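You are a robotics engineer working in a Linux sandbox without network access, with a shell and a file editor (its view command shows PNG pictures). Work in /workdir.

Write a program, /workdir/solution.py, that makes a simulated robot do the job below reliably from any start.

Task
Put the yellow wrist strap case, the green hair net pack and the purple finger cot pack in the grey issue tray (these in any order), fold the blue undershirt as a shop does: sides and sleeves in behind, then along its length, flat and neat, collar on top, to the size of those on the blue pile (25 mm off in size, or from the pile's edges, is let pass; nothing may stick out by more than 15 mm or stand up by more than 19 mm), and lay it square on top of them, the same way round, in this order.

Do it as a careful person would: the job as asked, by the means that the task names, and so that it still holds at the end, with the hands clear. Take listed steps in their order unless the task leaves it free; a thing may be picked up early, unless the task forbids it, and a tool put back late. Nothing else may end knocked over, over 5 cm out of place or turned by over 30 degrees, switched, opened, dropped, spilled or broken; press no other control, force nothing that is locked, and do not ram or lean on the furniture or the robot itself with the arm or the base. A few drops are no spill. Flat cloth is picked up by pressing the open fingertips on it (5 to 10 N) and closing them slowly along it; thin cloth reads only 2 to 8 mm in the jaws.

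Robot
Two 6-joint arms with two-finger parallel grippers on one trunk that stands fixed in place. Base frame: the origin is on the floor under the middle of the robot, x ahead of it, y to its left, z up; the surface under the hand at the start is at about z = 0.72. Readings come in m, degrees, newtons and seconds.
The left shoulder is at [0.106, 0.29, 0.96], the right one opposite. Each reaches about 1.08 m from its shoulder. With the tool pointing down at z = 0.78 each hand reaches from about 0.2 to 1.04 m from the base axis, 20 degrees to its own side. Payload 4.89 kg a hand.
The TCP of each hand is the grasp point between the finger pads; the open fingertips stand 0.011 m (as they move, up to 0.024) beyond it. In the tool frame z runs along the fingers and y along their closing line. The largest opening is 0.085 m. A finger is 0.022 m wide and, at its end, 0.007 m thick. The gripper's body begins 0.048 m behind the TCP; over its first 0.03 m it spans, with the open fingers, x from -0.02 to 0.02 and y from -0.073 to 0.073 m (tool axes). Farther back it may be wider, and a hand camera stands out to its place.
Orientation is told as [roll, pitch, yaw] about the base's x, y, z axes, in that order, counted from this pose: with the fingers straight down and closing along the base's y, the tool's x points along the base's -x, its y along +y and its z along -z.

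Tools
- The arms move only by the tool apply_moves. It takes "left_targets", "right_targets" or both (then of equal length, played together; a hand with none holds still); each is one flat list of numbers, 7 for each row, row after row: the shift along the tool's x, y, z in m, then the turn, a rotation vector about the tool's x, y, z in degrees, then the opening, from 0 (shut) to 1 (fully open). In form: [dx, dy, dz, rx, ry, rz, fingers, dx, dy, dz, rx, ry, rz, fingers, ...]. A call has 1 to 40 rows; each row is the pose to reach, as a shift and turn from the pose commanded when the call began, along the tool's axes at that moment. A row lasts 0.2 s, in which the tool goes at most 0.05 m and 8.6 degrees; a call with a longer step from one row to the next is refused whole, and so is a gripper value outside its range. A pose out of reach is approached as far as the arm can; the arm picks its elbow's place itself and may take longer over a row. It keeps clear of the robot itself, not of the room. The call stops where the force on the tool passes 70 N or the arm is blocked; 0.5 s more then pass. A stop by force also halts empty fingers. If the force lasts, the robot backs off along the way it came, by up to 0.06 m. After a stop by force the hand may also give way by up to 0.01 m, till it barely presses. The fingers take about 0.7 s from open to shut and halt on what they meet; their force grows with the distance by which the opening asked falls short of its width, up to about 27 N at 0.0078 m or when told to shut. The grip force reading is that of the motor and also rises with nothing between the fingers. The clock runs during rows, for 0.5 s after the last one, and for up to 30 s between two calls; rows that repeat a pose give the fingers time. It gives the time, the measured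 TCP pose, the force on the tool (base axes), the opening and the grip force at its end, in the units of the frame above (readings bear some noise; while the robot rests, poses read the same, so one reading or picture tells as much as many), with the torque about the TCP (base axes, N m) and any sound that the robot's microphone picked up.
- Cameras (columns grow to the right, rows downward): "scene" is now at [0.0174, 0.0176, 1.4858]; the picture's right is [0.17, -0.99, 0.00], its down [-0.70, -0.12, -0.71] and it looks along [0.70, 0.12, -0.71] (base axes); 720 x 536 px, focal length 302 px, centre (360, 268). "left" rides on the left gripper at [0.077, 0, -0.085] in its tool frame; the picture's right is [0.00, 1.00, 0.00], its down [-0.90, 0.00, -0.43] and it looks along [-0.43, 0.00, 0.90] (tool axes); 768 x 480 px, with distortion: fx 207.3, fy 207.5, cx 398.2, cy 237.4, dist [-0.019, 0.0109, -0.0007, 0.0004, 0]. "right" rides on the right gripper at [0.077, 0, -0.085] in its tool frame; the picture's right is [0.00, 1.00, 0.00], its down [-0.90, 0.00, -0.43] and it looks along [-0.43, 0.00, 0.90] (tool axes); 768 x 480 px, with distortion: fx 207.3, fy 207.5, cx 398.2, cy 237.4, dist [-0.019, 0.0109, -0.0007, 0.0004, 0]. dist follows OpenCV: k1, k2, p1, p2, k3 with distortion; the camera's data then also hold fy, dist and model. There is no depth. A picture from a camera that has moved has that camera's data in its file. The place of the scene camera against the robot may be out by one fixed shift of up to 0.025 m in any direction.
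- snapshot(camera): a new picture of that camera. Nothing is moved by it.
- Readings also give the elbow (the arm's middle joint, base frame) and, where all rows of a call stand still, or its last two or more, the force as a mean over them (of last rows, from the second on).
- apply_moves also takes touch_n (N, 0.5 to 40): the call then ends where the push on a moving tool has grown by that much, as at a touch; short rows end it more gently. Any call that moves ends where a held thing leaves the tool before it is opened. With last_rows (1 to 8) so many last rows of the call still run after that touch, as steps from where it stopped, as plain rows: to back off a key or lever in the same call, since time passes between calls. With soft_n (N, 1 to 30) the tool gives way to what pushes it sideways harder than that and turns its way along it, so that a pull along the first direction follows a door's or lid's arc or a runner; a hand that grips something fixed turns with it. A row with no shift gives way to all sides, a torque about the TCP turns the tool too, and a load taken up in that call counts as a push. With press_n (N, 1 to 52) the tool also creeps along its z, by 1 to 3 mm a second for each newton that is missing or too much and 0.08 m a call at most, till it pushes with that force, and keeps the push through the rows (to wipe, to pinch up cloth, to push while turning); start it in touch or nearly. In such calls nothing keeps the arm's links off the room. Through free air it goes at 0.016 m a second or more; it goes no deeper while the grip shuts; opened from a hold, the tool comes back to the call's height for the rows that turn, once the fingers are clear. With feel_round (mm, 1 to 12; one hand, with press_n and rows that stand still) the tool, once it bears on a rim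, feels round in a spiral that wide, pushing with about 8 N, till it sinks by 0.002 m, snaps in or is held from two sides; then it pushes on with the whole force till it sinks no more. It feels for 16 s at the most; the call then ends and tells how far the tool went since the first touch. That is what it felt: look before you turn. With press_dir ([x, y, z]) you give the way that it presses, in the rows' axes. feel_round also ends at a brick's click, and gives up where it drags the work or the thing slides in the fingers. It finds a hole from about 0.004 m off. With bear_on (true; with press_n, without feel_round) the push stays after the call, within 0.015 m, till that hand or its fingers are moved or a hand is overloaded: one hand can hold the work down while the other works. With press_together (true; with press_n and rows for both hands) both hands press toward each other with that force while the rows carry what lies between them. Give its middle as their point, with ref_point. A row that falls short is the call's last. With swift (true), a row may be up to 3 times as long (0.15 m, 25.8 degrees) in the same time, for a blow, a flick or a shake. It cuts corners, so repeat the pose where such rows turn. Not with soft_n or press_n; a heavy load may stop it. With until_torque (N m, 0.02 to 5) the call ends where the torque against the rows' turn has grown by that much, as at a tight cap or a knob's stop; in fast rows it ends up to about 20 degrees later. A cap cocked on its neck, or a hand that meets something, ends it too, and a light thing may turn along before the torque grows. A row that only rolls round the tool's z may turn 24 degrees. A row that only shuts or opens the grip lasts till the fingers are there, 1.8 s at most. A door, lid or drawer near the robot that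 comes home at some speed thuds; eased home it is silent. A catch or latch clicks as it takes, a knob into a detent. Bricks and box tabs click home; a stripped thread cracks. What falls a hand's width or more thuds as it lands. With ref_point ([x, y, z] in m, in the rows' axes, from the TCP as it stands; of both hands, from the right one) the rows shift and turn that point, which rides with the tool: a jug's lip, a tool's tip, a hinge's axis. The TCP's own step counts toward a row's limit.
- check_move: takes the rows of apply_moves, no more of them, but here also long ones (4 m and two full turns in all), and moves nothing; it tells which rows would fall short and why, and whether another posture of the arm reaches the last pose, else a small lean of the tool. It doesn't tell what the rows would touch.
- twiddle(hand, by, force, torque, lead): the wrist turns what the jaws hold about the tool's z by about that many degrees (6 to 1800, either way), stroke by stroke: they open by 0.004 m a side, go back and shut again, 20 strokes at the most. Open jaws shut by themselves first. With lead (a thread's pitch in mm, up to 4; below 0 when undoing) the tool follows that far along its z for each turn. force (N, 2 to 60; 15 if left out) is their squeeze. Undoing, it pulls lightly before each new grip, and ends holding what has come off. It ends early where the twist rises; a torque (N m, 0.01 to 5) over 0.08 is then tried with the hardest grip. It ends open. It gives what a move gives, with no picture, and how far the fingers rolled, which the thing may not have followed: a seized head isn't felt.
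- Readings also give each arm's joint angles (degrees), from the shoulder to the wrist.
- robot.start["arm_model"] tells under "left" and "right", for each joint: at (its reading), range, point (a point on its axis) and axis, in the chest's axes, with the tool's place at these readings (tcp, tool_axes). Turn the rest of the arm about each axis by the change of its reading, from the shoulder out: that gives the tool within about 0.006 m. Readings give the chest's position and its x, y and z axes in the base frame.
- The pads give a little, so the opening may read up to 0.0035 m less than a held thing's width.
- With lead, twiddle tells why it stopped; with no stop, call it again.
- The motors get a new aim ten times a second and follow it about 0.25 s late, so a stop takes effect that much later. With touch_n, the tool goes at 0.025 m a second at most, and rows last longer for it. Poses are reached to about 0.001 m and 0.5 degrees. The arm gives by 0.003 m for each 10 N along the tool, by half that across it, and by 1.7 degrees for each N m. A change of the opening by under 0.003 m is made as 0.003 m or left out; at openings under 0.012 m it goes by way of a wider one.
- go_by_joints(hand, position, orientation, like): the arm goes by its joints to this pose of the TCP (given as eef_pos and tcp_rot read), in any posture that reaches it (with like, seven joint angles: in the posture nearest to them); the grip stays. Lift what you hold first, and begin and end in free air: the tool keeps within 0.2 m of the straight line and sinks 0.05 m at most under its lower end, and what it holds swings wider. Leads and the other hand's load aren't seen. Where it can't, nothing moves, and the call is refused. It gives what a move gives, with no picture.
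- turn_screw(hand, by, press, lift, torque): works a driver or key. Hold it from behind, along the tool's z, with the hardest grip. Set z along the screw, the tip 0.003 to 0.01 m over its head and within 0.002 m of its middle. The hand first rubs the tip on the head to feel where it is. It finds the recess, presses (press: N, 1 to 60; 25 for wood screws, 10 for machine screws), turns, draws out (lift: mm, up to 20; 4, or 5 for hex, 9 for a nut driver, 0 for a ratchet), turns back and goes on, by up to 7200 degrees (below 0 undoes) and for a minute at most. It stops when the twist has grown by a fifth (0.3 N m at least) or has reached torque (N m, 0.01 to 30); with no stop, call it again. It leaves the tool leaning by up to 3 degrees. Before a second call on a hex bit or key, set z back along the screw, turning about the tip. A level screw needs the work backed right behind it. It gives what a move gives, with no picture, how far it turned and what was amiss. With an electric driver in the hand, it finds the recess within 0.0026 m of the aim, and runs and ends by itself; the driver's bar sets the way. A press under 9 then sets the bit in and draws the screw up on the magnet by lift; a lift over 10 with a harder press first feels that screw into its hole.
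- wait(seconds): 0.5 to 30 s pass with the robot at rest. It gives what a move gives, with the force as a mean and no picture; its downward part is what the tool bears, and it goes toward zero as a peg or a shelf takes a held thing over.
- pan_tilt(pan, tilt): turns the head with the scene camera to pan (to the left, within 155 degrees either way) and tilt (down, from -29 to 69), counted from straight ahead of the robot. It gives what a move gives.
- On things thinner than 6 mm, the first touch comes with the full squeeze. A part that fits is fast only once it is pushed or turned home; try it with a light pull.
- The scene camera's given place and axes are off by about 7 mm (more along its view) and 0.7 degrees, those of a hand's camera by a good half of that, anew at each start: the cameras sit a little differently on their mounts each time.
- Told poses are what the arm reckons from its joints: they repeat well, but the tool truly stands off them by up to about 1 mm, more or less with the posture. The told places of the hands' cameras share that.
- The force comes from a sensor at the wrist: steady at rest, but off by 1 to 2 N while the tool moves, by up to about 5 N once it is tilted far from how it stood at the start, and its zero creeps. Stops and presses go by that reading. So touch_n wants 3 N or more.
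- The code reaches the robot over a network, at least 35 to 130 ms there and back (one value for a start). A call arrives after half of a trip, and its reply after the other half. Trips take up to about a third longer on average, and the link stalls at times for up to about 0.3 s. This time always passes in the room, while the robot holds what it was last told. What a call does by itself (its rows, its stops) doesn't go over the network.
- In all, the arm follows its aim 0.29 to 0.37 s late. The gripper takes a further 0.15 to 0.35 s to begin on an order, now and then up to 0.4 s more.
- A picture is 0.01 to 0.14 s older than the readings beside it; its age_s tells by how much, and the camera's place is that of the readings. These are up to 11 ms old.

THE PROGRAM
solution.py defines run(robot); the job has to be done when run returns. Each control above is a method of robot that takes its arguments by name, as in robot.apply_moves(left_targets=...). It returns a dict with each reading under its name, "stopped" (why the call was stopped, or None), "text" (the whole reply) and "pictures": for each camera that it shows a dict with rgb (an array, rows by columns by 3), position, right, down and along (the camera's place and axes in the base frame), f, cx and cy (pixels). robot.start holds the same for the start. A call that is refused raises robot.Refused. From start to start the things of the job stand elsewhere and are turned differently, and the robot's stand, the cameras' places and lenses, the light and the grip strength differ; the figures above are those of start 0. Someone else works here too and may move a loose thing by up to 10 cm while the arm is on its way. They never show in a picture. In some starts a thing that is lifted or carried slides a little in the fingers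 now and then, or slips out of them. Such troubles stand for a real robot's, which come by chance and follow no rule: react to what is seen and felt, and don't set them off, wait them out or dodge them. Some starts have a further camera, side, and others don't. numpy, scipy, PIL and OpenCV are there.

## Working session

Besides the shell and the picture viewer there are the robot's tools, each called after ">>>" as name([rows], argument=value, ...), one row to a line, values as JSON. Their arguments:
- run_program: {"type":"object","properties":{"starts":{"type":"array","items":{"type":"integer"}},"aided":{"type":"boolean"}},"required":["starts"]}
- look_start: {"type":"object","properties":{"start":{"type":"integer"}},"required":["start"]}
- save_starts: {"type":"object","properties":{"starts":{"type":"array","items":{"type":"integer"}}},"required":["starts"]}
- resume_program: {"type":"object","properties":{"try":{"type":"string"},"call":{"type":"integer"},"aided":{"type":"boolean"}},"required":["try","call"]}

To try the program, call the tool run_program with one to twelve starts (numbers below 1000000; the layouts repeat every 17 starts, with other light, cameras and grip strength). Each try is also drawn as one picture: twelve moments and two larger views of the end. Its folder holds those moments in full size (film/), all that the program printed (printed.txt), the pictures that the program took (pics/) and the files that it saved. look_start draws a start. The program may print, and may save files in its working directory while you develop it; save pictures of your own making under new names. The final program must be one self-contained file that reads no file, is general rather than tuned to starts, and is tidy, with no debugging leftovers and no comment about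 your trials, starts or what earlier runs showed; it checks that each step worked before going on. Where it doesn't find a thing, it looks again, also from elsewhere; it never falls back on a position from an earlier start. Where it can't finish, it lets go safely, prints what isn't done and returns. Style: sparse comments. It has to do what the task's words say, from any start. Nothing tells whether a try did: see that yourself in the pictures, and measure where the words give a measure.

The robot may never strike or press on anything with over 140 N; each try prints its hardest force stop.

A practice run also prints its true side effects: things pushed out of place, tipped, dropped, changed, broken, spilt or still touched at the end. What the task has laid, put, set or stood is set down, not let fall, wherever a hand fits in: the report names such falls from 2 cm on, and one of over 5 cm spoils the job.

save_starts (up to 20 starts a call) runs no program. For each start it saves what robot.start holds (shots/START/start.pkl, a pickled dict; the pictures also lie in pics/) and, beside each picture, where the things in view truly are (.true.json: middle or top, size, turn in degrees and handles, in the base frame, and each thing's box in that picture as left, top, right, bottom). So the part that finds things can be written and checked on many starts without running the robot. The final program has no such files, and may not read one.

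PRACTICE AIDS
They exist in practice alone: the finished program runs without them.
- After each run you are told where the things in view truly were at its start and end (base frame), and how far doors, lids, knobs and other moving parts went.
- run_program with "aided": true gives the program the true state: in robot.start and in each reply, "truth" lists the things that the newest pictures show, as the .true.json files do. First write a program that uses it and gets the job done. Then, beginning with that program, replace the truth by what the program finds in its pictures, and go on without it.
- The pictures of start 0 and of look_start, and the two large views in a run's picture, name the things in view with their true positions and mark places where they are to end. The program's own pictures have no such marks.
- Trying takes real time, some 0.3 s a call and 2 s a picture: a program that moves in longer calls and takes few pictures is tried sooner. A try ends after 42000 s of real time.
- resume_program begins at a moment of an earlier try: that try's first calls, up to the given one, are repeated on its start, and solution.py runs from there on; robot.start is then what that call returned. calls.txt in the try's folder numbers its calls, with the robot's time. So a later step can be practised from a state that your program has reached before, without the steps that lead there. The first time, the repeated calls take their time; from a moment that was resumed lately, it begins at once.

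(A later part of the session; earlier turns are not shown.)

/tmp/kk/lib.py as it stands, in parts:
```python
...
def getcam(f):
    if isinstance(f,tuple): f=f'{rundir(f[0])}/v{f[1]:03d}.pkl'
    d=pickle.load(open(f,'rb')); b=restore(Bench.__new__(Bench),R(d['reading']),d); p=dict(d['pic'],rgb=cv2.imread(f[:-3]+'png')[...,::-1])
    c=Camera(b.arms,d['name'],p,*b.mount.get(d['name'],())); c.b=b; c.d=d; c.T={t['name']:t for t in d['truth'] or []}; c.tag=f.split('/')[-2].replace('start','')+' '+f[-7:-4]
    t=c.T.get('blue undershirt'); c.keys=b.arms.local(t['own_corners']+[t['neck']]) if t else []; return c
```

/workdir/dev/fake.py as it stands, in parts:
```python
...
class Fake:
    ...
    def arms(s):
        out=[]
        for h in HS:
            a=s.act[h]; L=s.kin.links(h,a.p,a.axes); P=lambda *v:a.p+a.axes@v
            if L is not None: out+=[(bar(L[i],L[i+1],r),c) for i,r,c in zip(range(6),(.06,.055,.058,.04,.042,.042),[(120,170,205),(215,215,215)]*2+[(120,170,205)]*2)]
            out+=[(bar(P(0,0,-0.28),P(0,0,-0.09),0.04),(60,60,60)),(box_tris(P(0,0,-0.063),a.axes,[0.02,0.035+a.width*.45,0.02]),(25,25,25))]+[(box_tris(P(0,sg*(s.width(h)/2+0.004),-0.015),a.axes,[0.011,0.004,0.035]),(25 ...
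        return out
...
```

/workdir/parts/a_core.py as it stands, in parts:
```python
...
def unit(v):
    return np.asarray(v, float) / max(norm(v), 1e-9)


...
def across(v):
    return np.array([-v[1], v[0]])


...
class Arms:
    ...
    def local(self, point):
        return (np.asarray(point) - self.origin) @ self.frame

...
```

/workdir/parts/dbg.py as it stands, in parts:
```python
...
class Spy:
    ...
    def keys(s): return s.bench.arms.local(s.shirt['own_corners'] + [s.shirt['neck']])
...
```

```bash
cd /workdir && cat parts/d_bench.py
```

```text
# ---------------------------------------------------------------- the bench

EYE = np.array([0.077, 0.0, -0.085])
LOOK_LEANS = (10, -5, 20, 30, 40, 50)
TRAY_LEANS = (0, 15, 28, 38, 46)


class Bench:
    """Finds the table, the tray and the pile, and points the cameras."""

    def __init__(self, robot):
        self.robot, self.arms = robot, Arms(robot)
        self.mount = {h: [Camera(self.arms, h, robot.start["pictures"][h]).mount_error()] for h in HANDS}
        self.left_end = self.tray = self.pile = None

    def look(self, name, **window):
        picture = self.robot.snapshot(camera=name)["pictures"][name]
        return View(Camera(self.arms, name, picture, *self.mount.get(name, ())), **window)

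    def calibrate(self, hand, xy, height=0.4):
        """Finds the tilt of a hand's camera from two pictures of one place, taken a third of a turn apart."""
        arms, maps = self.arms, []
        turns = [tool(arms.bearing(hand, xy) + spin) for spin in (-60, 60)]
        poses = [Pose(at(xy, height) - axes @ EYE, axes, JAW) for axes in turns]
        if not all(arms.reaches(hand, pose) for pose in poses):
            return
        for pose in poses:
            arms.settle({hand: pose})
            view = self.look(hand, x=xy[0] + SPAN * 0.18, y=xy[1] + SPAN * 0.18, step=0.001)
            maps.append(np.float32(ndimage.gaussian_laplace(view.light, 3) * ~grown(~view.seen, 12)))
        moved = (np.array(cv2.minMaxLoc(cv2.matchTemplate(maps[0], maps[1][25:-25, 25:-25], cv2.TM_CCORR))[3]) - 25) / 1000
        error = turns[1][:, :2] @ np.linalg.solve((turns[0] - turns[1])[:2, :2], moved)
        spin, camera = np.cross(UP, error) / pose.p[2], view.camera
        self.mount[hand] = [self.mount[hand][0] + camera.axes @ np.cross(spin, camera.eye - pose.p), camera.axes @ spin]

    def vantage(self, hand, xy, height=0.44, leans=LOOK_LEANS, other=None):
        """A pose from which the hand's camera has xy in the part of its picture that is free of fingers."""
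        arms = self.arms
        for lean in leans:
            for yaw in (0, arms.bearing(hand, xy)):
                axes = tool(yaw, lean)
                eye = at(xy - direction(yaw) * height * math.tan(math.radians(lean + 10)), height)
                pose = Pose(eye - axes @ EYE, axes, JAW)
                if arms.reaches(hand, pose) and arms.gap({hand: pose, OTHER[hand]: other or arms.pose(OTHER[hand])}, False) > 0.018:
                    return pose
        raise Trouble(f"the {hand} camera cannot be brought to look at {np.round(xy, 2)}")

    def look_at(self, hand, xy, height=0.44, leans=LOOK_LEANS, alone=False, **window):
        """Looks with a hand's camera; with `alone`, the other hand goes out of the way."""
        goals = {OTHER[hand]: self.resting(OTHER[hand])} if alone else {}
        goals[hand] = self.vantage(hand, np.array(xy), height, leans, goals.get(OTHER[hand]))
        self.arms.settle(goals)
        return self.look(hand, **window)

    def resting(self, hand):
        base = self.arms.base[hand][:2]
        way = np.array([0.1, self.left_end - (0.25 if hand == "left" else 1.15)]) - base
        xy = base + unit(way) * np.clip(norm(way), 0.45, 0.55)
        return Pose(at(xy, 0.33), tool(heading(way), 10), JAW)

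    def find_table(self):
        arms = self.arms
        for name in ("right", "left", "scene"):
            view = self.look(name, x=(-0.1, 1.1), y=(-0.9, 0.7))
            strength, angle, depth = find_edge(view, np.arange(-70, 70, 0.5))
            if strength > 12:
                break
        else:
            raise Trouble("the table's edge is not to be seen")
        arms.set_frame(arms.origin + at(direction(angle) * depth, 0), turn(UP, angle))
        self.find_ends(("right", "scene", "left"), (0.3, 0.9))

    def find_ends(self, names, y):
        strength, _, offset = max(find_edge(self.look(name, x=(0.0, 0.6), y=y), [-90]) for name in names)
        if strength < 3:
            raise Trouble("the table's left end is not to be seen")
        self.left_end, self.arms.walls = -offset, WALL_GAP * SPAN - offset - [TABLE_WIDTH, 0]

    def find_pile(self):
        arms = self.arms
        arms.travel({"left": self.resting("left")})
        for xy in ([0.3, self.left_end - 1.0], [0.4, self.left_end - 1.1], [0.35, self.left_end - 0.8]):
            pile = find_pile(self.look_at("right", xy, 0.55), 0.05)
            if pile:
                break
        else:
            raise Trouble("the pile is not to be seen")
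        axes = tool(arms.bearing("right", pile.xy))
        arms.travel({"right": Pose(at(pile.point(-0.05, 0), 0.12), axes, 0.03)})
        arms.play()
        arms.move("right", by=-0.09 * UP, speed=0.2)
        arms.play(touch_n=3)
        pile.height = arms.measured("right").p[2] - tip_drop(axes, 0.03)
        arms.move("right", by=0.06 * UP)
        self.pile = pile
        self.calibrate("right", pile.point(-0.1, 0.07))
        self.calibrate("left", np.array([min(0.1, arms.base["left"][0] + 0.75), self.left_end - 0.29]))
        self.find_ends(["left"], self.left_end + SPAN * 0.08)
        self.measure_pile()

    def measure_pile(self):
        for height in (0.44, 0.55):
            pile = find_pile(self.look_at("right", self.pile.xy + [0.06, 0], height, alone=True), self.pile.height, self.pile)
            if pile:
                self.pile = pile
                return
        raise Trouble("the pile cannot be measured")


# ---------------------------------------------------------------- packs

class Packs:
    """Puts the three packs in the tray."""

    def __init__(self, bench):
        self.bench, self.arms = bench, bench.arms
        self.area = np.array([0.28, bench.left_end - 0.27])
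        self.hand = min(HANDS, key=lambda h: norm(self.area - self.arms.base[h][:2]))
        self.found, self.home = {}, None

    def take_stock(self):
        """Finds the tray and the packs that are not in it, or that lie in the way of the others there."""
        bench, tray, stowed, astray, self.found = self.bench, None, set(), {}, {}
        for offset, height in (([0, 0], 0.46), ([0.15, 0], 0.36), ([-0.1, 0], 0.33), ([0.05, -0.15], 0.4)):
            view = bench.look_at(self.hand, self.area + offset, height, y=(bench.left_end - 0.8, bench.left_end))
            tray = find_tray(view) or tray
            for colour in set(PACKS) - stowed:
                if tray and (view.mask(colour) & (tray.outside(view.before(view.grid, 0.03)) < -0.008)).sum() > 60:
                    stowed.add(colour)
                pack = find_pack(view, colour)
                if pack and tray and tray.outside(pack.corners()).max() > 0.01:
                    self.found[colour] = pack
                elif pack and tray and norm(pack.xy - self.slot(colour, tray)) > 0.015:
                    astray[colour] = pack
            missing = [colour + " pack" for colour in PACKS if colour not in stowed | set(self.found)]
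            if not missing:
                bench.tray, self.found = tray, self.found and (astray or self.found)
                return
        raise Trouble("not to be seen: " + (", ".join(missing) if tray else "the tray"))

    def stow(self):
        bench, other = self.bench, OTHER[self.hand]
        self.arms.travel({other: bench.vantage(other, self.area - [0, 0.45]) if other == "right" else bench.resting(other)})
        tray_near = False
        for _ in range(14):
            self.take_stock()
            if not self.found:
                return
            self.measure_tray()
            ready = [colour for colour in self.found if self.plan(colour)]
            if ready:
                self.carry(max(ready, key=self.room))
            elif tray_near:
                colour = max(self.found, key=lambda colour: self.found[colour].xy[1])
                self.nudge(colour, self.area - [0.1, 0] - self.found[colour].xy)
            tray_near = not ready and not tray_near and self.bring_tray_near()
        raise Trouble("the packs cannot be got into the tray")

    def room(self, colour):
        """Free space for the fingers beside a pack."""
        pack = self.found[colour]
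        others = [box for name, box in self.found.items() if name != colour]
        sides = [pack.point(a, b) for a in SPAN * 0.015 for b in SPAN * pack.width / 2]
        return min(np.abs(box.outside(sides)).min() for box in others + [self.bench.tray])

    def slot(self, colour, tray):
        """The widest pack lies in the tray's near half, the others side by side behind it."""
        return tray.point(*{"yellow": (-0.048, 0.005), "green": (0.046, 0.0262), "purple": (0.047, -0.0312)}[colour])

    @staticmethod
    def hold(xy, yaw, lean, width, cant=0.0):
        axes = turn(at(direction(yaw), 0), cant) @ tool(yaw, lean)
        return Pose(at(xy, 0.019 + abs(cant) / 4000) - 0.012 * axes[:, 2], axes, width)

    def within_reach(self, pose):
        return all(self.arms.reaches(self.hand, pose.but(by=UP * z)) for z in (-0.01, 0.1))

    def plan(self, colour):
        """The grip's yaw and cant at the pack, its yaw at the tray and its lean; None if there is none."""
        pack, tray = self.found[colour], self.bench.tray
        for cant, lean in itertools.product((0, 12, -12), (0, 12, -12, 22, -25, -35)):
            options = []
            for pick, place in itertools.product((pack.yaw, pack.yaw + 180), (tray.yaw, tray.yaw + 180)):
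                poses = [self.hold(pack.xy, pick, lean, JAW, cant), self.hold(self.slot(colour, tray), place, lean, JAW)]
                rolls = [self.arms.roll(self.hand, pose) for pose in poses]
                if all(map(self.within_reach, poses)):
                    options.append((abs(rolls[0] - rolls[1]) + abs(rolls[0]) / 2, pick, cant, place, lean))
            if options:
                return min(options)[1:]
        return None

    def pick(self, colour):
        arms, hand = self.arms, self.hand
        for _ in range(3):
            pack, plan = self.found[colour], self.plan(colour)
            if not plan:
                return None
            yaw, cant, place, lean = plan
            pose = self.hold(pack.xy, yaw, lean, JAW, cant)
            arms.settle({hand: pose.but(by=-0.085 * pose.axes[:, 2])})
            view = self.bench.look(hand, x=pack.xy[0] + SPAN * 0.17, y=pack.xy[1] + SPAN * 0.17, step=0.001)
            seen = find_pack(view, colour)
            if not seen:
                return None
            self.found[colour] = seen
            if norm(seen.xy - pack.xy) < 0.015 and abs(wrap(seen.yaw - yaw, 180)) < 12:
                break
        else:
            return None
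        opening = min(JAW, seen.width + 2 * np.clip(self.room(colour) - 0.014, 0.005, 0.012))
        pose = self.hold(seen.xy, yaw + wrap(seen.yaw - yaw, 180), lean, opening, cant)
        arms.go({hand: pose.but(by=0.028 * UP)}, 0.2, rows=3)
        arms.play()
        arms.go({hand: pose}, 0.2)
        if arms.play(touch_n=6):
            arms.move(hand, by=0.05 * UP)
            return self.nudge(colour)
        arms.move(hand, width=seen.width - 0.004)
        arms.move(hand, rows=1)
        arms.play()
        return (place, lean) if arms.squeezes(hand) else self.let_go(opening)

    def let_go(self, opening):
        self.arms.move(self.hand, width=opening)
        self.arms.move(self.hand, rows=1)
        self.arms.move(self.hand, by=0.06 * UP, speed=0.15)
        self.arms.play()

    def carry(self, colour):
        arms, hand, bench = self.arms, self.hand, self.bench
        grip = self.pick(colour)
        if not grip:
            return
        origin, opening = arms.pose(hand), arms.width(hand) + 0.007
        goal = self.hold(self.slot(colour, bench.tray), *grip, origin.width).but(by=TRAY_FLOOR * UP)
        arms.move(hand, by=0.046 * UP, speed=0.15)
        for place in (goal, origin):
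            arms.move(hand, rows=1)
            arms.go({hand: place.but(at(place.p, origin.p[2] + 0.046))}, 0.24)
            if arms.play() or not arms.squeezes(hand):
                break
            if place is goal and self.tray_moved():
                continue
            arms.move(hand, by=at(-self.slide(colour, place), 0))
            arms.move(hand, at(arms.pose(hand).p, place.p[2] + 0.005), speed=0.2)
            if not arms.play(touch_n=3):
                arms.move(hand, by=-0.005 * UP)
                break
            if place is origin or arms.pose(hand).p[2] < place.p[2] + 0.02:
                arms.move(hand, by=-0.003 * UP)
                break
            arms.move(hand, at(place.p, origin.p[2] + 0.046))
        self.let_go(opening)

    def slide(self, colour, place):
        """How far the pack that hangs over its place has slid in the fingers."""
        pack, xy, along = self.found[colour], (place.p + 0.012 * place.axes[:, 2])[:2], unit(place.axes[:2, 0])
        view = self.bench.look(self.hand, x=xy[0] + SPAN * 0.1, y=xy[1] + SPAN * 0.1, step=0.001, floor=0.046)
        seen = view.grid[opened(view.mask(colour), 2)] @ along
        due = Box(*xy, heading(along), pack.length, pack.width, PACK_HEIGHT).shadow(view.eye) @ along
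        return along * (np.clip(seen.max() - due.max(), -0.03, 0.03) if len(seen) else 0.0)

    def nudge(self, colour, way=None):
        """Slides a pack that the fingers cannot get around, with their tips on its top."""
        arms, hand, pack, tray = self.arms, self.hand, self.found[colour], self.bench.tray
        others = [box for box in (*self.found.values(), tray) if box is not pack]
        if tray.outside(pack.xy) < 0:
            way = self.slot(colour, tray) - pack.xy
        elif way is None:
            way = pack.xy - min(others, key=lambda box: box.outside(pack.xy)).xy
        poses = [self.hold(pack.xy, arms.bearing(hand, pack.xy), lean, 0.012) for lean in (0, 15, 30)]
        pose = next((pose for pose in poses if arms.reaches(hand, pose.but(by=0.1 * UP))), poses[-1])
        arms.travel({hand: pose.but(by=0.07 * UP)})
        arms.play()
        arms.go({hand: pose.but(by=0.01 * UP)}, 0.2)
        if arms.play(touch_n=3):
            arms.move(hand, by=-0.001 * UP)
            arms.move(hand, by=at(unit(way) * min(norm(way), 0.03), 0), speed=0.05)
        arms.move(hand, by=0.05 * UP)

    def tray_moved(self):
        """Whether the other hand's camera sees bare table where the tray's floor should be."""
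        tray = self.bench.tray
        view = self.bench.look(OTHER[self.hand], y=(tray.xy[1] - 0.6, tray.xy[1] + 0.2))
        bare = opened(view.seen & (view.light > 0.8), 10)
        return (bare & (tray.outside(view.grid) < -0.005)).sum() * view.step ** 2 > 0.0015

    def rim(self, tray, lean):
        """The fingers astride the tray's right wall."""
        axes = tool(tray.yaw, lean)
        return Pose(at(tray.point(0.034 - tray.length / 2, 0.0015 - tray.width / 2), 0.012 + tip_drop(axes, 0)), axes, 0.028)

    def lean_for(self, *trays, leans=TRAY_LEANS):
        return next((lean for lean in leans
                     if all(self.arms.reaches(self.hand, self.rim(tray, lean).but(by=z * UP))
                            for tray in trays for z in (0, 0.06))), None)

    def bring_tray_near(self):
        tray = self.bench.tray
        spots = sorted(itertools.product(np.arange(0.3, 0.55, 0.01), self.bench.left_end - np.arange(0.14, 0.35, 0.02)),
                       key=lambda xy: norm(xy - tray.xy))
        for place in (tray.placed(xy, self.arms.bearing(self.hand, xy)) for xy in spots):
            clear = all(place.outside(pack.corners()).min() > 0.03 for pack in self.found.values())
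            slots = [self.slot(colour, place) + 0.015 for colour in PACKS]
            if clear and all(self.within_reach(self.hold(xy, place.yaw, 22, JAW)) for xy in slots):
                return self.move_tray(place)
        return False

    def parking(self):
        """A place for the tray that leaves the table's front part to the shirt."""
        tray = self.bench.tray
        places = (tray.placed([x, self.bench.left_end - 0.15], 0) for x in np.arange(0.66, tray.xy[0], -0.01))
        return next((place for place in places if self.lean_for(tray, place, leans=TRAY_LEANS[:-1]) is not None), tray)

    def measure_tray(self):
        bench, xy = self.bench, self.bench.tray.xy
        view = bench.look_at(self.hand, xy, 0.3, x=(0.1, 0.79), y=xy[1] + SPAN * 0.25)
        bench.tray = find_tray(view) or bench.tray
        return view

    def move_tray(self, goal):
        arms, hand, bench = self.arms, self.hand, self.bench
        for _ in range(5):
            case, tray = find_pack(self.measure_tray(), "yellow"), bench.tray
            lean = self.lean_for(tray, goal)
            if lean is None or norm(tray.xy - goal.xy) < 0.015 and abs(tray.yaw - goal.yaw) < 8:
                break
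            if case and (tray.xy - case.xy) @ direction(tray.yaw + 90) > 0.014:
                self.found = {"yellow": case}
                self.nudge("yellow")
            pose = self.rim(tray, lean)
            arms.travel({hand: pose.but(by=0.06 * UP)})
            arms.go({hand: pose.but(by=0.03 * UP)}, 0.2)
            arms.play()
            arms.go({hand: pose}, 0.2)
            if not arms.play(touch_n=5):
                arms.move(hand, width=0.0)
                arms.play()
            if 0.0008 < arms.width(hand) < 0.008:
                arms.go({hand: self.rim(goal, lean).but(width=0.0, by=0.001 * UP)}, 0.12)
                self.home, bench.tray = self.home or tray, goal
            self.let_go(pose.width)
        return norm(bench.tray.xy - goal.xy) < 0.03
```

```bash
cd /workdir/dev && cat ed.py ln.py tru.py fin.py; ls; ls ../runs | tail -14
```

```text
def sub(f,a,b):
    f='/workdir/'+('' if '/' in f else 'parts/')+f; s=open(f).read(); assert s.count(a)==1,(f,a,s.count(a)); open(f,'w').write(s.replace(a,b))
def cut(f,a,b,new):
    """replaces from a up to (not including) b"""
    f='/workdir/'+('' if '/' in f else 'parts/')+f; s=open(f).read(); assert s.count(a)==1,(f,a,s.count(a)); i=s.index(a); j=s.index(b,i+1) if b else len(s); open(f,'w').write(s[:i]+new+s[j:])
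"""ln.py batches: true lengths of the packet on the table and on the pile"""
from lib import *
import re
def shape(c):
    t=c.T['blue undershirt']; C=c.b.arms.local(t['corners'])[:,:2]; N=c.keys[4,:2]; u=unit(N-C.mean(0)); C=C[np.argsort(C@u)]; C=np.vstack([q[np.argsort(q@across(u))] for q in (C[:2],C[2:])]); u=unit(C[2:].mean(0)-C[:2].mean(0))
    return C,N,np.array([(N-C[:2].mean(0))@u,(C[2]-C[0])@u,(C[3]-C[1])@u,norm(C[0]-C[1]),norm(C[2]-C[3])])*1000
A=[]
for d in sorted(sum((glob.glob(f'../runs/{b}_start*') for b in sys.argv[1].split(',')),[])):
    r=d[8:].replace('start',''); t=[s for s in open(d+'/log.txt').read().split('STAGE lay_on_pile')[1:] if 'SURVEY' in s]
    if not t: continue
    t=t[-1].split('INJECT')[0].split('STAGE take_off')[0]; c0=getcam((r,int(re.findall(r'snap v(\d+) left',t)[0]))); c=getcam((r,int(re.findall(r'SURVEY (\d+)',t)[-1])-1)); p=c.b.pile
    C,N,m=shape(c); F=np.array([direction(p.yaw),direction(p.yaw+90)]).T; C=(C-p.xy)@F*1000; N=(N-p.xy)@F*1000
    A.append(np.r_[shape(c0)[2],m,C.ravel(),N,p.yaw,p.xy*100]); print(r.ljust(7),('%4d'*5+' |'+'%4d'*5+' |'+' %4d,%4d'*5+' | %3d %d,%d')%tuple(A[-1].round()))
for f in (np.mean,np.std): print(' '*7,('%4d'*5+' |'+'%4d'*5+' |'+' %4d,%4d'*5+' | %3d %d,%d')%tuple(f(A,0).round()))
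print('neck-fold, right, left side, fold width, shoulder width (table | pile) | near R, near L, far R, far L, neck | pile')
"""tru.py batch [survey index]: the true shirt against the pile"""
from lib import *
import re
for n,d in enumerate(sorted(glob.glob(f'../runs/{sys.argv[1]}_start*'))):
    r=d[8:].replace('start',''); K=re.findall(r'SURVEY (\d+)',open(d+'/log.txt').read())
    if not K: continue
    c=getcam((r,int(K[int((sys.argv+[-1])[2])])-1)); t=c.T['blue undershirt']; P=[q for k,q in c.T.items() if k.startswith('folded')]; p=c.b.pile
    loc=lambda v:(((c.b.arms.local(v)[...,:2]-p.xy)@np.array([direction(p.yaw),direction(p.yaw+90)]).T)*1000).round().astype(int).tolist()
    print(r,'corners',sorted(loc(t['corners']),key=heading),'top %d'%((t['top_z']-.779)*1000+.5),t['lies_open'],[(loc(q['centre']),q['size'],round(wrap(q['yaw']+90-p.yaw)),q['foot_top_z']) for q in P[-1:]],'seen %.3f %.3f h %.4f'%(p.length,p.width,p.height))
"""fin.py run[,run] [last]: reliefs"""
from lib import *
import re
ims=[]
for r in sys.argv[1].split(','):
  K=re.findall(r'SURVEY (\d+)',open(rundir(r)+'/log.txt').read())
  for k in ([K[int(i)] for i in sys.argv[2:]] if sys.argv[2:] and K else K):
    cams=[getcam((r,int(k)-i)) for i in (2,1,0)]; c=cams[1]; p=c.b.pile; t0=time.time()
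    try: R_=Relief(cams,p)
    except Trouble as e: print(r,k,e); continue
    Z=R_.height; xy=p.point(R_.cells[...,:1],R_.cells[...,1:]); a=np.uint8(cv2.remap(c.rgb,c.project(np.insert(xy,2,p.height+0.012,axis=2)),None,1).clip(0,255))[::-1,::-1,::-1].copy()
    im=cv2.applyColorMap(np.uint8((Z/0.05).clip(0,1)*255),cv2.COLORMAP_JET); im[~R_.cloth]=0; im=im[::-1,::-1].copy(); q=np.percentile(Z[~grown(~R_.cloth,4)],[10,50,90,100])*1000
    for i in (a,im): cv2.rectangle(i,*[tuple(int(v/R_.STEP) for v in (0.19+s*p.width/2,0.23+s*p.length/2)) for s in (-1,1)],(0,0,255),1)
    t=c.T.get('blue undershirt'); cv2.putText(a,c.tag+(' top %d'%((t['top_z']-0.779)*1000+.5) if t else ''),(4,16),0,0.5,(0,0,255),1); cv2.putText(im,'%d %d %d %d'%tuple(q.round()),(4,16),0,0.5,(255,255,255),1); ims+=[a,im]
    print(r,k,'out near,right / far,left',((R_.bounds()*SPAN[:,None]-[p.length/2,p.width/2])*1000).round().tolist(),'%.1fs'%(time.time()-t0))
mont(ims,'/workdir/v/a.png',6 if len(ims)%8 else 8,scale=0.8 if len(ims)%8 else 0.7)
a_.py
base0.py
both.sh
calls.py
cam.py
cl.py
cloth.py
cmp.py
core_old.py
cu.py
dry.py
e1.py
e2.py
e3.py
e4.py
e5.py
e6.py
e_common.py
ed.py
f1.py
f2.py
f3.py
f_bag.py
f_lay.py
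face.py
fake.py
fin.py
fm.py
g0.py
hm.py
jit.py
kin.py
kin2.py
lay.py
layouts.pkl
lg.sh
lib.py
ln.py
load.py
load1.txt
load2.txt
log.txt
m0.py
m1.py
m2.py
m3.py
m4.py
mc.py
mklay.py
mont.py
near.py
nk.py
p1.py
p2.py
p3.py
park.py
pk.py
pl.py
pr.py
pt.py
pv.py
raw.py
rd.py
rp.py
rv.py
seq.py
sh.py
sho.py
sp.py
st.py
states.py
t1.py
t2.py
t3.py
t4.py
tr.sh
tru.py
two.sh
x1.py
x2.py
x3.py
x4.py
z.py
zm.py
067_start97
068_start103
068_start105
068_start106
068_start107
068_start108
068_start109
068_start110
068_start111
068_start112
068_start113
068_start117
068_start118
069_start107
```

```bash
cd /workdir/dev && python ln.py 067,068 && python tru.py 068 | cut -c1-260 && python fin.py 068_105,068_106,068_107,068_109,068_110,068_112,068_113,068_117,068_118 -1
```

```text
067_100  327 317 313 271 266 | 315 317 319 275 265 | -146,-148 -160, 127  170,-135  159, 129  161,   3 |  14 28,-38
067_101  328 318 311 268 275 | 309 301 312 270 270 | -146,-138 -150, 132  155,-138  161, 132  160,  14 | -16 31,-31
067_102  317 307 307 268 262 | 308 316 303 267 271 | -151,-135 -161, 132  165,-130  142, 141  151,  23 | -18 11,-42
067_104  333 331 318 267 257 | 312 311 305 266 267 | -151,-143 -146, 123  160,-148  158, 119  164,  11 | -12 19,-36
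067_90   329 310 318 264 278 | 304 304 303 269 276 | -150,-136 -146, 133  154,-139  157, 136  156,  18 |  -5 29,-39
067_92   333 314 324 260 274 | 308 297 302 266 260 | -158,-134 -157, 132  139,-128  145, 132  150,  18 |   1 21,-44
067_93   327 318 305 264 282 | 319 303 325 270 274 | -143,-142 -161, 127  159,-139  164, 134  166,  15 | -18 23,-41
067_94   334 325 318 269 266 | 314 313 301 278 281 | -172,-146 -178, 133  141,-143  123, 137  138,   8 | -16 18,-41
067_95   328 304 320 260 275 | 296 318 275 288 288 | -142,-146 -131, 142  176,-137  144, 149  159,  25 |   8 23,-49
067_96   335 319 330 267 259 | 320 311 310 269 260 | -157,-141 -167, 128  153,-135  142, 125  158,   0 |  18 33,-43
067_97   331 316 322 270 266 | 307 298 297 277 276 | -143,-151 -153, 126  154,-132  144, 143  158,  24 |  14 22,-49
068_105  334 326 314 270 276 | 317 305 314 272 284 | -140,-153 -160, 119  165,-147  154, 136  166,  15 |   2 23,-43
068_106  329 318 310 262 276 | 307 311 296 279 277 | -154,-137 -149, 142  157,-139  147, 138  155,  23 |   0 27,-43
068_107  330 314 312 271 284 | 314 315 311 269 268 | -156,-131 -153, 138  159,-141  158, 127  160,  16 |  -7 29,-39
068_108  328 308 321 271 280 | 311 316 299 276 275 | -150,-136 -148, 140  167,-139  151, 136  162,  17 |   3 32,-37
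068_109  334 316 330 270 263 | 323 309 318 281 261 | -155,-152 -168, 129  154,-142  150, 119  162,   0 |  -1 21,-43
068_110  329 319 312 280 268 | 309 309 309 281 281 | -143,-159 -160, 122  166,-143  148, 138  156,  16 | -18 27,-37
068_112  327 317 310 273 271 | 309 309 307 270 268 | -125,-158 -149, 111  183,-135  157, 131  170,  12 |   7 23,-49
068_113  331 315 319 271 275 | 320 312 315 271 272 | -136,-173 -163,  97  174,-143  151, 128  168,   7 |  18 32,-44
068_117  333 317 321 261 276 | 321 307 314 281 276 | -144,-168 -163, 112  162,-147  150, 129  166,   4 |  14 28,-38
068_118  330 320 316 253 267 | 314 307 312 279 269 | -143,-153 -155, 126  163,-139  157, 130  164,  12 | -15 32,-31
         330 317 317 267 271 | 312 309 307 274 272 | -148,-147 -156, 127  161,-139  150, 133  160,  13 |  -1 25,-41
           4   6   7   6   7 |   6   6  10   6   7 |    9,  11   10,  11   10,   5    9,   7    7,   7 |  12 5,5
neck-fold, right, left side, fold width, shoulder width (table | pile) | near R, near L, far R, far L, neck | pile
068_105 corners [[-140, -153], [166, -151], [155, 141], [-160, 119]] top 34 0.28 [([18, 5], [0.286, 0.372, 0.02], -2, [0.716, 0.742])] seen 0.340 0.271 h 0.0589
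068_106 corners [[-154, -137], [159, -140], [149, 142], [-149, 143]] top 34 0.28 [([19, 2], [0.286, 0.372, 0.02], -2, [0.716, 0.742])] seen 0.340 0.271 h 0.0575
068_107 corners [[-156, -131], [160, -142], [153, 137], [-153, 138]] top 37 0.27 [([19, -1], [0.286, 0.372, 0.02], -1, [0.716, 0.742])] seen 0.340 0.272 h 0.0578
068_108 corners [[-150, -136], [169, -138], [151, 140], [-148, 139]] top 33 0.27 [([19, 6], [0.286, 0.372, 0.02], -2, [0.716, 0.742])] seen 0.339 0.271 h 0.0591
068_109 corners [[-154, -153], [150, -148], [153, 119], [-169, 128]] top 35 0.28 [([20, 4], [0.286, 0.372, 0.02], -2, [0.716, 0.742])] seen 0.341 0.271 h 0.0572
068_110 corners [[-143, -159], [166, -148], [151, 141], [-160, 122]] top 35 0.28 [([15, 11], [0.286, 0.372, 0.02], -2, [0.716, 0.742])] seen 0.342 0.272 h 0.0570
068_112 corners [[-126, -158], [184, -141], [156, 136], [-150, 112]] top 32 0.27 [([17, 13], [0.286, 0.372, 0.02], -1, [0.716, 0.742])] seen 0.341 0.271 h 0.0586
068_113 corners [[-136, -174], [175, -145], [149, 131], [-163, 97]] top 30 0.28 [([15, 3], [0.286, 0.372, 0.02], -2, [0.716, 0.742])] seen 0.341 0.271 h 0.0584
068_117 corners [[-144, -168], [165, -151], [148, 132], [-164, 113]] top 31 0.28 [([15, 5], [0.286, 0.372, 0.02], -2, [0.716, 0.742])] seen 0.342 0.272 h 0.0578
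068_118 corners [[-142, -153], [167, -139], [158, 131], [-155, 124]] top 34 0.28 [([15, 9], [0.286, 0.372, 0.02], -2, [0.716, 0.742])] seen 0.342 0.272 h 0.0576
068_105 73 out near,right / far,left [[-11.0, 13.0], [2.0, 1.0]] 1.2s
068_106 68 out near,right / far,left [[-9.0, 10.0], [-4.0, 5.0]] 1.1s
068_107 64 out near,right / far,left [[-9.0, 2.0], [-7.0, 4.0]] 1.0s
068_109 64 out near,right / far,left [[-5.0, 4.0], [-4.0, -4.0]] 1.0s
068_110 63 out near,right / far,left [[-7.0, 0.0], [-1.0, -1.0]] 1.0s
068_112 74 out near,right / far,left [[-15.0, 1.0], [20.0, -7.0]] 1.0s
068_113 70 out near,right / far,left [[-13.0, 18.0], [8.0, -11.0]] 1.1s
068_117 70 out near,right / far,left [[-6.0, 9.0], [7.0, -10.0]] 1.0s
068_118 69 out near,right / far,left [[-17.0, 11.0], [3.0, -6.0]] 1.0s
```

View /workdir/v/a.png

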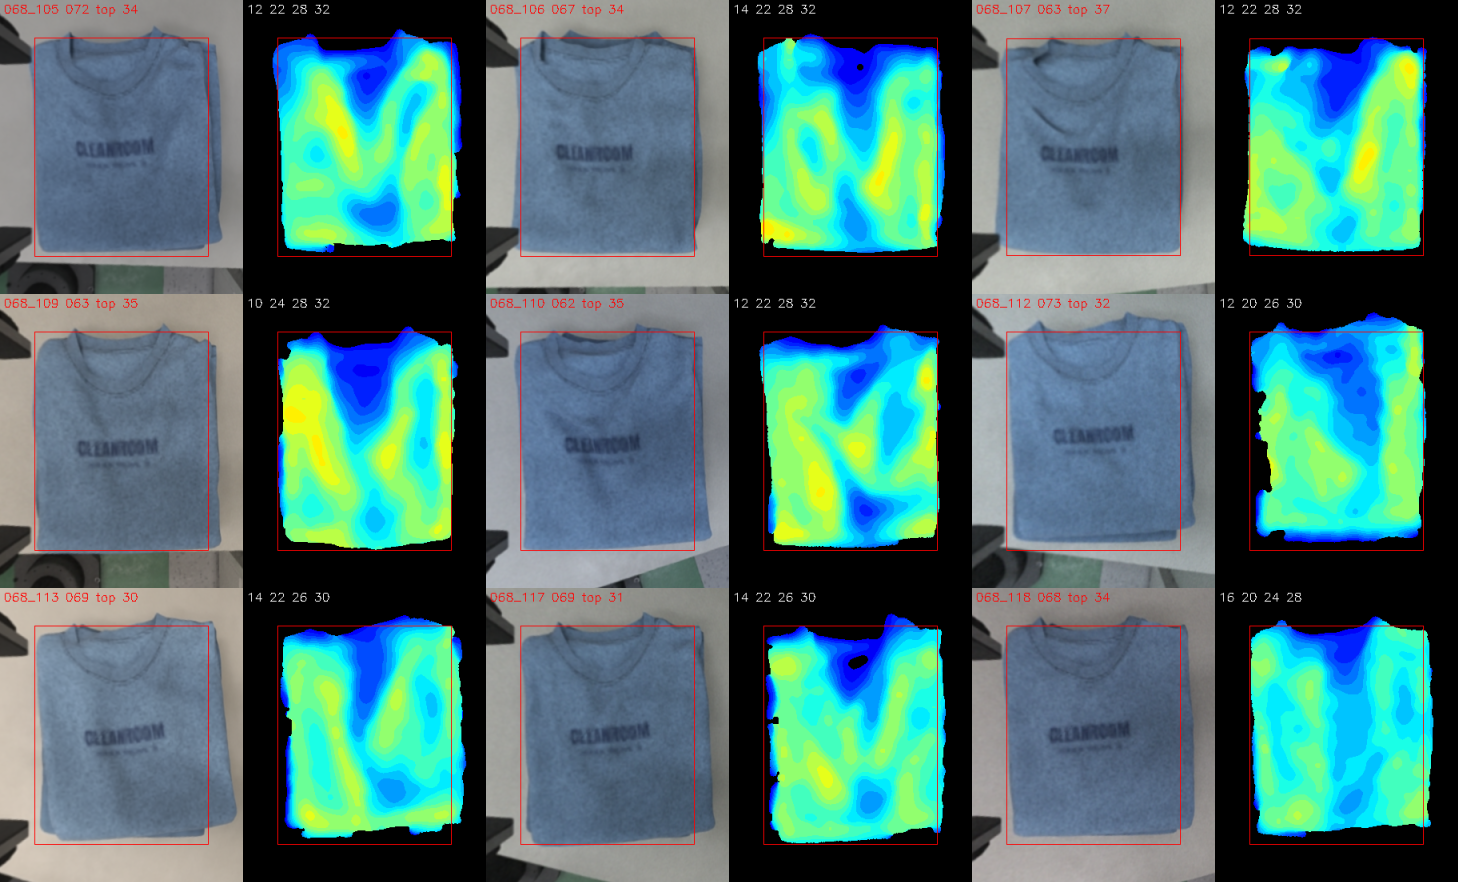

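```bash
cd /workdir/dev && cat pk.py lib.py m4.py m3.py; cat > hl.py <<'E'
"""hl.py batches: hem corners against the neck (along the packet), on the table and on the pile"""
from lib import *
import re
def shape(c):
    t=c.T['blue undershirt']; C=c.b.arms.local(t['corners'])[:,:2]; N=c.keys[4,:2]; u=unit(N-C.mean(0)); C=C[np.argsort(C@u)]; u=unit(C[2:].mean(0)-C[:2].mean(0))
    return ((c.keys[:4,:2]-N)@np.array([u,across(u)]).T*1000).ravel()
A=[]
for d in sorted(sum((glob.glob(f'../runs/{b}_start*') for b in sys.argv[1].split(',')),[])):
    r=d[8:].replace('start',''); t=[s for s in open(d+'/log.txt').read().split('STAGE lay_on_pile')[1:] if 'SURVEY' in s]
    if not t: continue
    t=t[-1].split('INJECT')[0].split('STAGE take_off')[0]; c0=getcam((r,int(re.findall(r'snap v(\d+) left',t)[0]))); c=getcam((r,int(re.findall(r'SURVEY (\d+)',t)[-1])-1))
    A.append(np.r_[shape(c0),shape(c)]); print(r.ljust(7),(' %4d,%4d'*4+' |'+' %4d,%4d'*4)%tuple(A[-1].round()), c.T['blue undershirt'].get('size'))
print(c.T['blue undershirt'])
E
python hl.py 067,068; python pk.py 068_105,068_106,068_107,068_109,068_110,068_112,068_113,068_117,068_118
```

```text
"""pk.py runs: the packet before its pick-up"""
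from lib import *
import re
ims=[]
for r in sys.argv[1].split(','):
    txt=open(rundir(r)+'/log.txt').read()
    if 'STAGE lay_on_pile' not in txt: continue
    t=txt.split('STAGE lay_on_pile')[-1]; sh=np.array(eval(t.split('\n')[0].split(' ',3)[3])); k=re.findall(r'snap v(\d+) left',t)
    c=getcam((r,int(k[0]))); n=sh.mean(0); o=Outline(View(c),c.b.pile); p=Box.around(o.view.before(o.points,0.012),0.03)
    v=View(c,x=(n[0]-0.18,n[0]+0.18),y=(n[1]-0.38,n[1]+0.08),step=0.001,floor=0.012)
    w=re.findall(r'w(0\.0\d+) \|r.*w(0\.0[01]\d*) ',t.split('STAGE')[0])
    ims.append(show(v,[sh],c.tag+'\n%.3f x %.3f  w %s'%(p.length,p.width,w[:1]),pts=[v.behind(p[:2],p[2]-c.eye[2]+v.eye[2]) for p in c.keys]))
mont(ims,'/workdir/v/b.png',4 if len(ims)>6 else 3,scale=1)
import glob,pickle,json,time,sys
from mont import mont
exec(''.join(open(f).read() for f in sorted(glob.glob('/workdir/parts/?_*.py'))))
def start(s): return pickle.load(open(f'/workdir/shots/{s}/start.pkl','rb'))
def truth(s): return {t['name']:t for c in ('left','right','scene') for t in json.load(open(f'/workdir/shots/{s}/pics/000_{c}.true.json'))['things']}
def R(st): return type('R',(),{'start':st})
def show(v,polys=(),label='',mask=None,scale=1,pts=()):
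    im=(v.rgb*190).clip(0,255).astype(np.uint8)[...,::-1].copy(); im[~v.seen]=im[~v.seen]//2+np.uint8([0,0,50])
    if mask is not None: im[mask&grown(~mask,1)]=(0,255,255)
    im=cv2.resize(im,None,fx=scale,fy=scale,interpolation=cv2.INTER_AREA if scale<1 else cv2.INTER_CUBIC); c=lambda p:((((np.array(p)-v.corner)/v.step+0.5)*scale-0.5)*8).astype(np.int32)
    for p in polys: cv2.polylines(im,[c(p)],True,(0,0,255),1,cv2.LINE_AA,3)
    for p in pts: cv2.circle(im,tuple(c(p[:2]).tolist()),24,(0,200,0),-1,cv2.LINE_AA,3)
    im=im.transpose(1,0,2)[::-1,::-1].copy()
    for i,l in enumerate(str(label).split('\n')): cv2.putText(im,l,(4,16+16*i),0,0.5,(0,255,255),1)
    return im
exec(open('/workdir/parts/dbg.py').read())
def rundir(r): return sorted(glob.glob(f'/workdir/runs/{r}*'))[-1] if '_' not in str(r) else '/workdir/runs/'+r.replace('_','_start')
def snaps(r): return sorted(glob.glob(rundir(r)+'/v???.pkl'))
def getcam(f):
    if isinstance(f,tuple): f=f'{rundir(f[0])}/v{f[1]:03d}.pkl'
    d=pickle.load(open(f,'rb')); b=restore(Bench.__new__(Bench),R(d['reading']),d); p=dict(d['pic'],rgb=cv2.imread(f[:-3]+'png')[...,::-1])
    c=Camera(b.arms,d['name'],p,*b.mount.get(d['name'],())); c.b=b; c.d=d; c.T={t['name']:t for t in d['truth'] or []}; c.tag=f.split('/')[-2].replace('start','')+' '+f[-7:-4]
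    t=c.T.get('blue undershirt'); c.keys=b.arms.local(t['own_corners']+[t['neck']]) if t else []; return c
@logged
def run(robot):
    b=begin(robot); a=b.arms; b.find_table(); b.find_pile(); p=b.pile
    q=max([q for q in b.robot.snapshot(camera='right')['truth'] if q['name'].startswith('folded')],key=lambda q:q['centre'][2])
    T=Box(*a.local(q['centre'])[:2],q['yaw']+90-heading(a.frame[:,0]),0.372,0.286,0)
    _log('PILE',p.xy,p.yaw,p.length,p.width,p.height,T.xy,T.yaw)
    for pl,n in [((d,0.12),(1,0)) for d in (0.19,0.18,0.17,0.16,0.15)]+[((d,0),(1,0)) for d in (0.18,0.165,0.15,0.11)]+[((-d,0),(-1,0)) for d in (0.188,0.181,0.174,0.167)]+[((0,d),(0,1)) for d in (0.146,0.139,0.132,0.125)]+[((0,-d),(0,-1)) for d in (0.146,0.139,0.132,0.125)]:
        axes=tool(T.yaw+90*abs(n[0])); xy=T.point(*(np.array(pl)+0.007*np.array(n))); z=tip_drop(axes,0)
        a.travel({'right':Pose(at(xy,0.07+z),axes,0.0)}); a.play(); a.move('right',by=-0.024*UP); s=a.play(touch_n=3)
        _log('PROBE',pl,bool(s),round(a.measured('right').p[2]-z,4)); a.move('right',at(xy,0.07+z))
    a.play()

ROUNDS=3
def xpat(self,place,z=0.007,spin=0):
    arms, pile = self.arms, self.bench.pile
    pose = self.hands.carrying("right", at(pile.point(*place), pile.height), pile.yaw + 90 + spin)
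    pose = pose.but(at(pose.p, tip_drop(pose.axes, pose.width) + pile.height + z))
    if arms.pose("right").width: arms.move("right", width=0.0)
    arms.travel({"right": pose.but(by=0.045 * UP)})
    arms.go({"right": pose}, 0.12)
    arms.move("right"); arms.play(); F=arms.force('right')[2]
    arms.move("right", by=0.045 * UP); arms.play(); self.bench.robot.snapshot(camera='right')
    _log('PAT',np.round(np.array(place)*1000).tolist(),'F %.1f'%F,'TOP',round((self.bench.robot.shirt['top_z']-.779)*1000))
_sv=Shirt.survey
def _keep(s): s.relief=_sv(s); return s.relief
Shirt.survey=_keep
_sm2=Shirt.smooth
def _more(s):
    _sm2(s); _log('INJECT'); cells=s.relief.cells[s.relief.cloth]
    try:
        for side in (-1,1):
            c=cells[(cells@[1,1.5*side]).argmax()]
            for d in (0.006,0.028,0.05): xpat(s,c+[-0.006+0.25*d,-side*d])
        for q in s.survey().lumps(0.025)[:5]: xpat(s,q,0.004,90)
        s.survey()
    except Trouble: pass
Shirt.smooth=_more
067_100   -22, -32  -32,  80 -130, -51 -119,  93 |  -13,  47  -15, -90 -164,  -7 -153, -53 None
067_101   -28, -31  -42, 104 -117, -44 -124,  97 |  -17,  36  -27,-113 -119,  32 -153, -61 None
067_102   -25, -20  -51,  71 -110, -59 -116,  96 |   -8,  27  -29, -82 -115,  38 -148, -60 None
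067_104   -43, -98  -29,  83 -119, -43 -117,  95 |  -39,  91  -10, -91 -122,  28 -181, -45 None
067_90    -60, -27  -25,  72 -125, -51 -115,  94 |  -39,  25    3, -82 -156, -33 -152, -45 None
067_92    -28, -43  -40,  63 -123, -59 -118,  93 |  -17,  35  -22, -72 -176, -21 -170, -38 None
067_93    -35, -25  -39,  83 -122, -28 -121,  95 |  -40,  41  -13, -89 -143, -10 -174,  12 None
067_94    -30, -34  -37,  92 -123, -61 -122,  96 |  -14,  41  -18, -90 -122,  50 -171, -51 None
067_95    -10, -25  -44,  69 -127, -48 -124,  87 |   -5,  16  -18, -81 -146,   8 -131, -70 None
067_96    -43, -91  -51,  84 -122, -81 -120,  89 |  -37,  88  -39, -84 -165,  32 -149, -64 None
067_97    -29, -25  -48,  77 -115, -55 -117,  87 |  -20,  16  -37, -87 -133,  38 -149, -60 None
068_105   -41, -37  -38,  72 -117, -53 -122,  78 |  -46,  17   -5, -82 -126,  30 -154, -34 None
068_106   -17, -24  -58,  91 -114, -44 -115,  96 |   -6,  19  -36,-107 -142,   2 -136, -74 None
068_107   -33, -20  -55, 115 -121, -42 -127,  85 |  -21,  21  -39,-118 -152,  -4 -152, -65 None
068_108   -25, -32  -44,  89 -118, -41 -118,  87 |  -14,  24  -15,-109 -146,  -1 -159, -41 None
068_109   -39, -95  -56,  88 -124, -50 -118, 100 |  -41,  97  -39, -86 -160,  11 -180, -41 None
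068_110   -53, -42  -32,  81 -126, -49 -126,  95 |  -15,  49   -3, -90 -145,   6 -163, -42 None
068_112   -23,  -1  -41,  72 -119, -55 -115,  95 |  -12,   3  -10, -78 -119,  39 -168, -55 None
068_113   -30, -28  -39,  79 -127, -50 -118,  91 |  -18,  39  -26, -93 -169, -15 -164, -41 None
068_117   -33, -25  -48,  75 -123, -50 -117,  95 |  -18,  42  -35, -81 -145,  16 -166, -28 None
068_118   -60, -25  -40,  83 -118, -36 -109, 107 |  -29,  30  -18, -93 -109,  23 -132, -69 None
{'name': 'blue undershirt', 'centre': [0.776, -0.323, 0.789], 'corners': [[0.897, -0.492, 0.804], [0.963, -0.231, 0.787], [0.661, -0.151, 0.787], [0.598, -0.423, 0.792]], 'top_z': 0.815, 'own_corners': [[0.917, -0.311, 0.794], [0.898, -0.433, 0.795], [0.838, -0.298, 0.788], [0.793, -0.382, 0.793]], 'lies_open': 0.27, 'neck': [0.938, -0.347, 0.786]}
```

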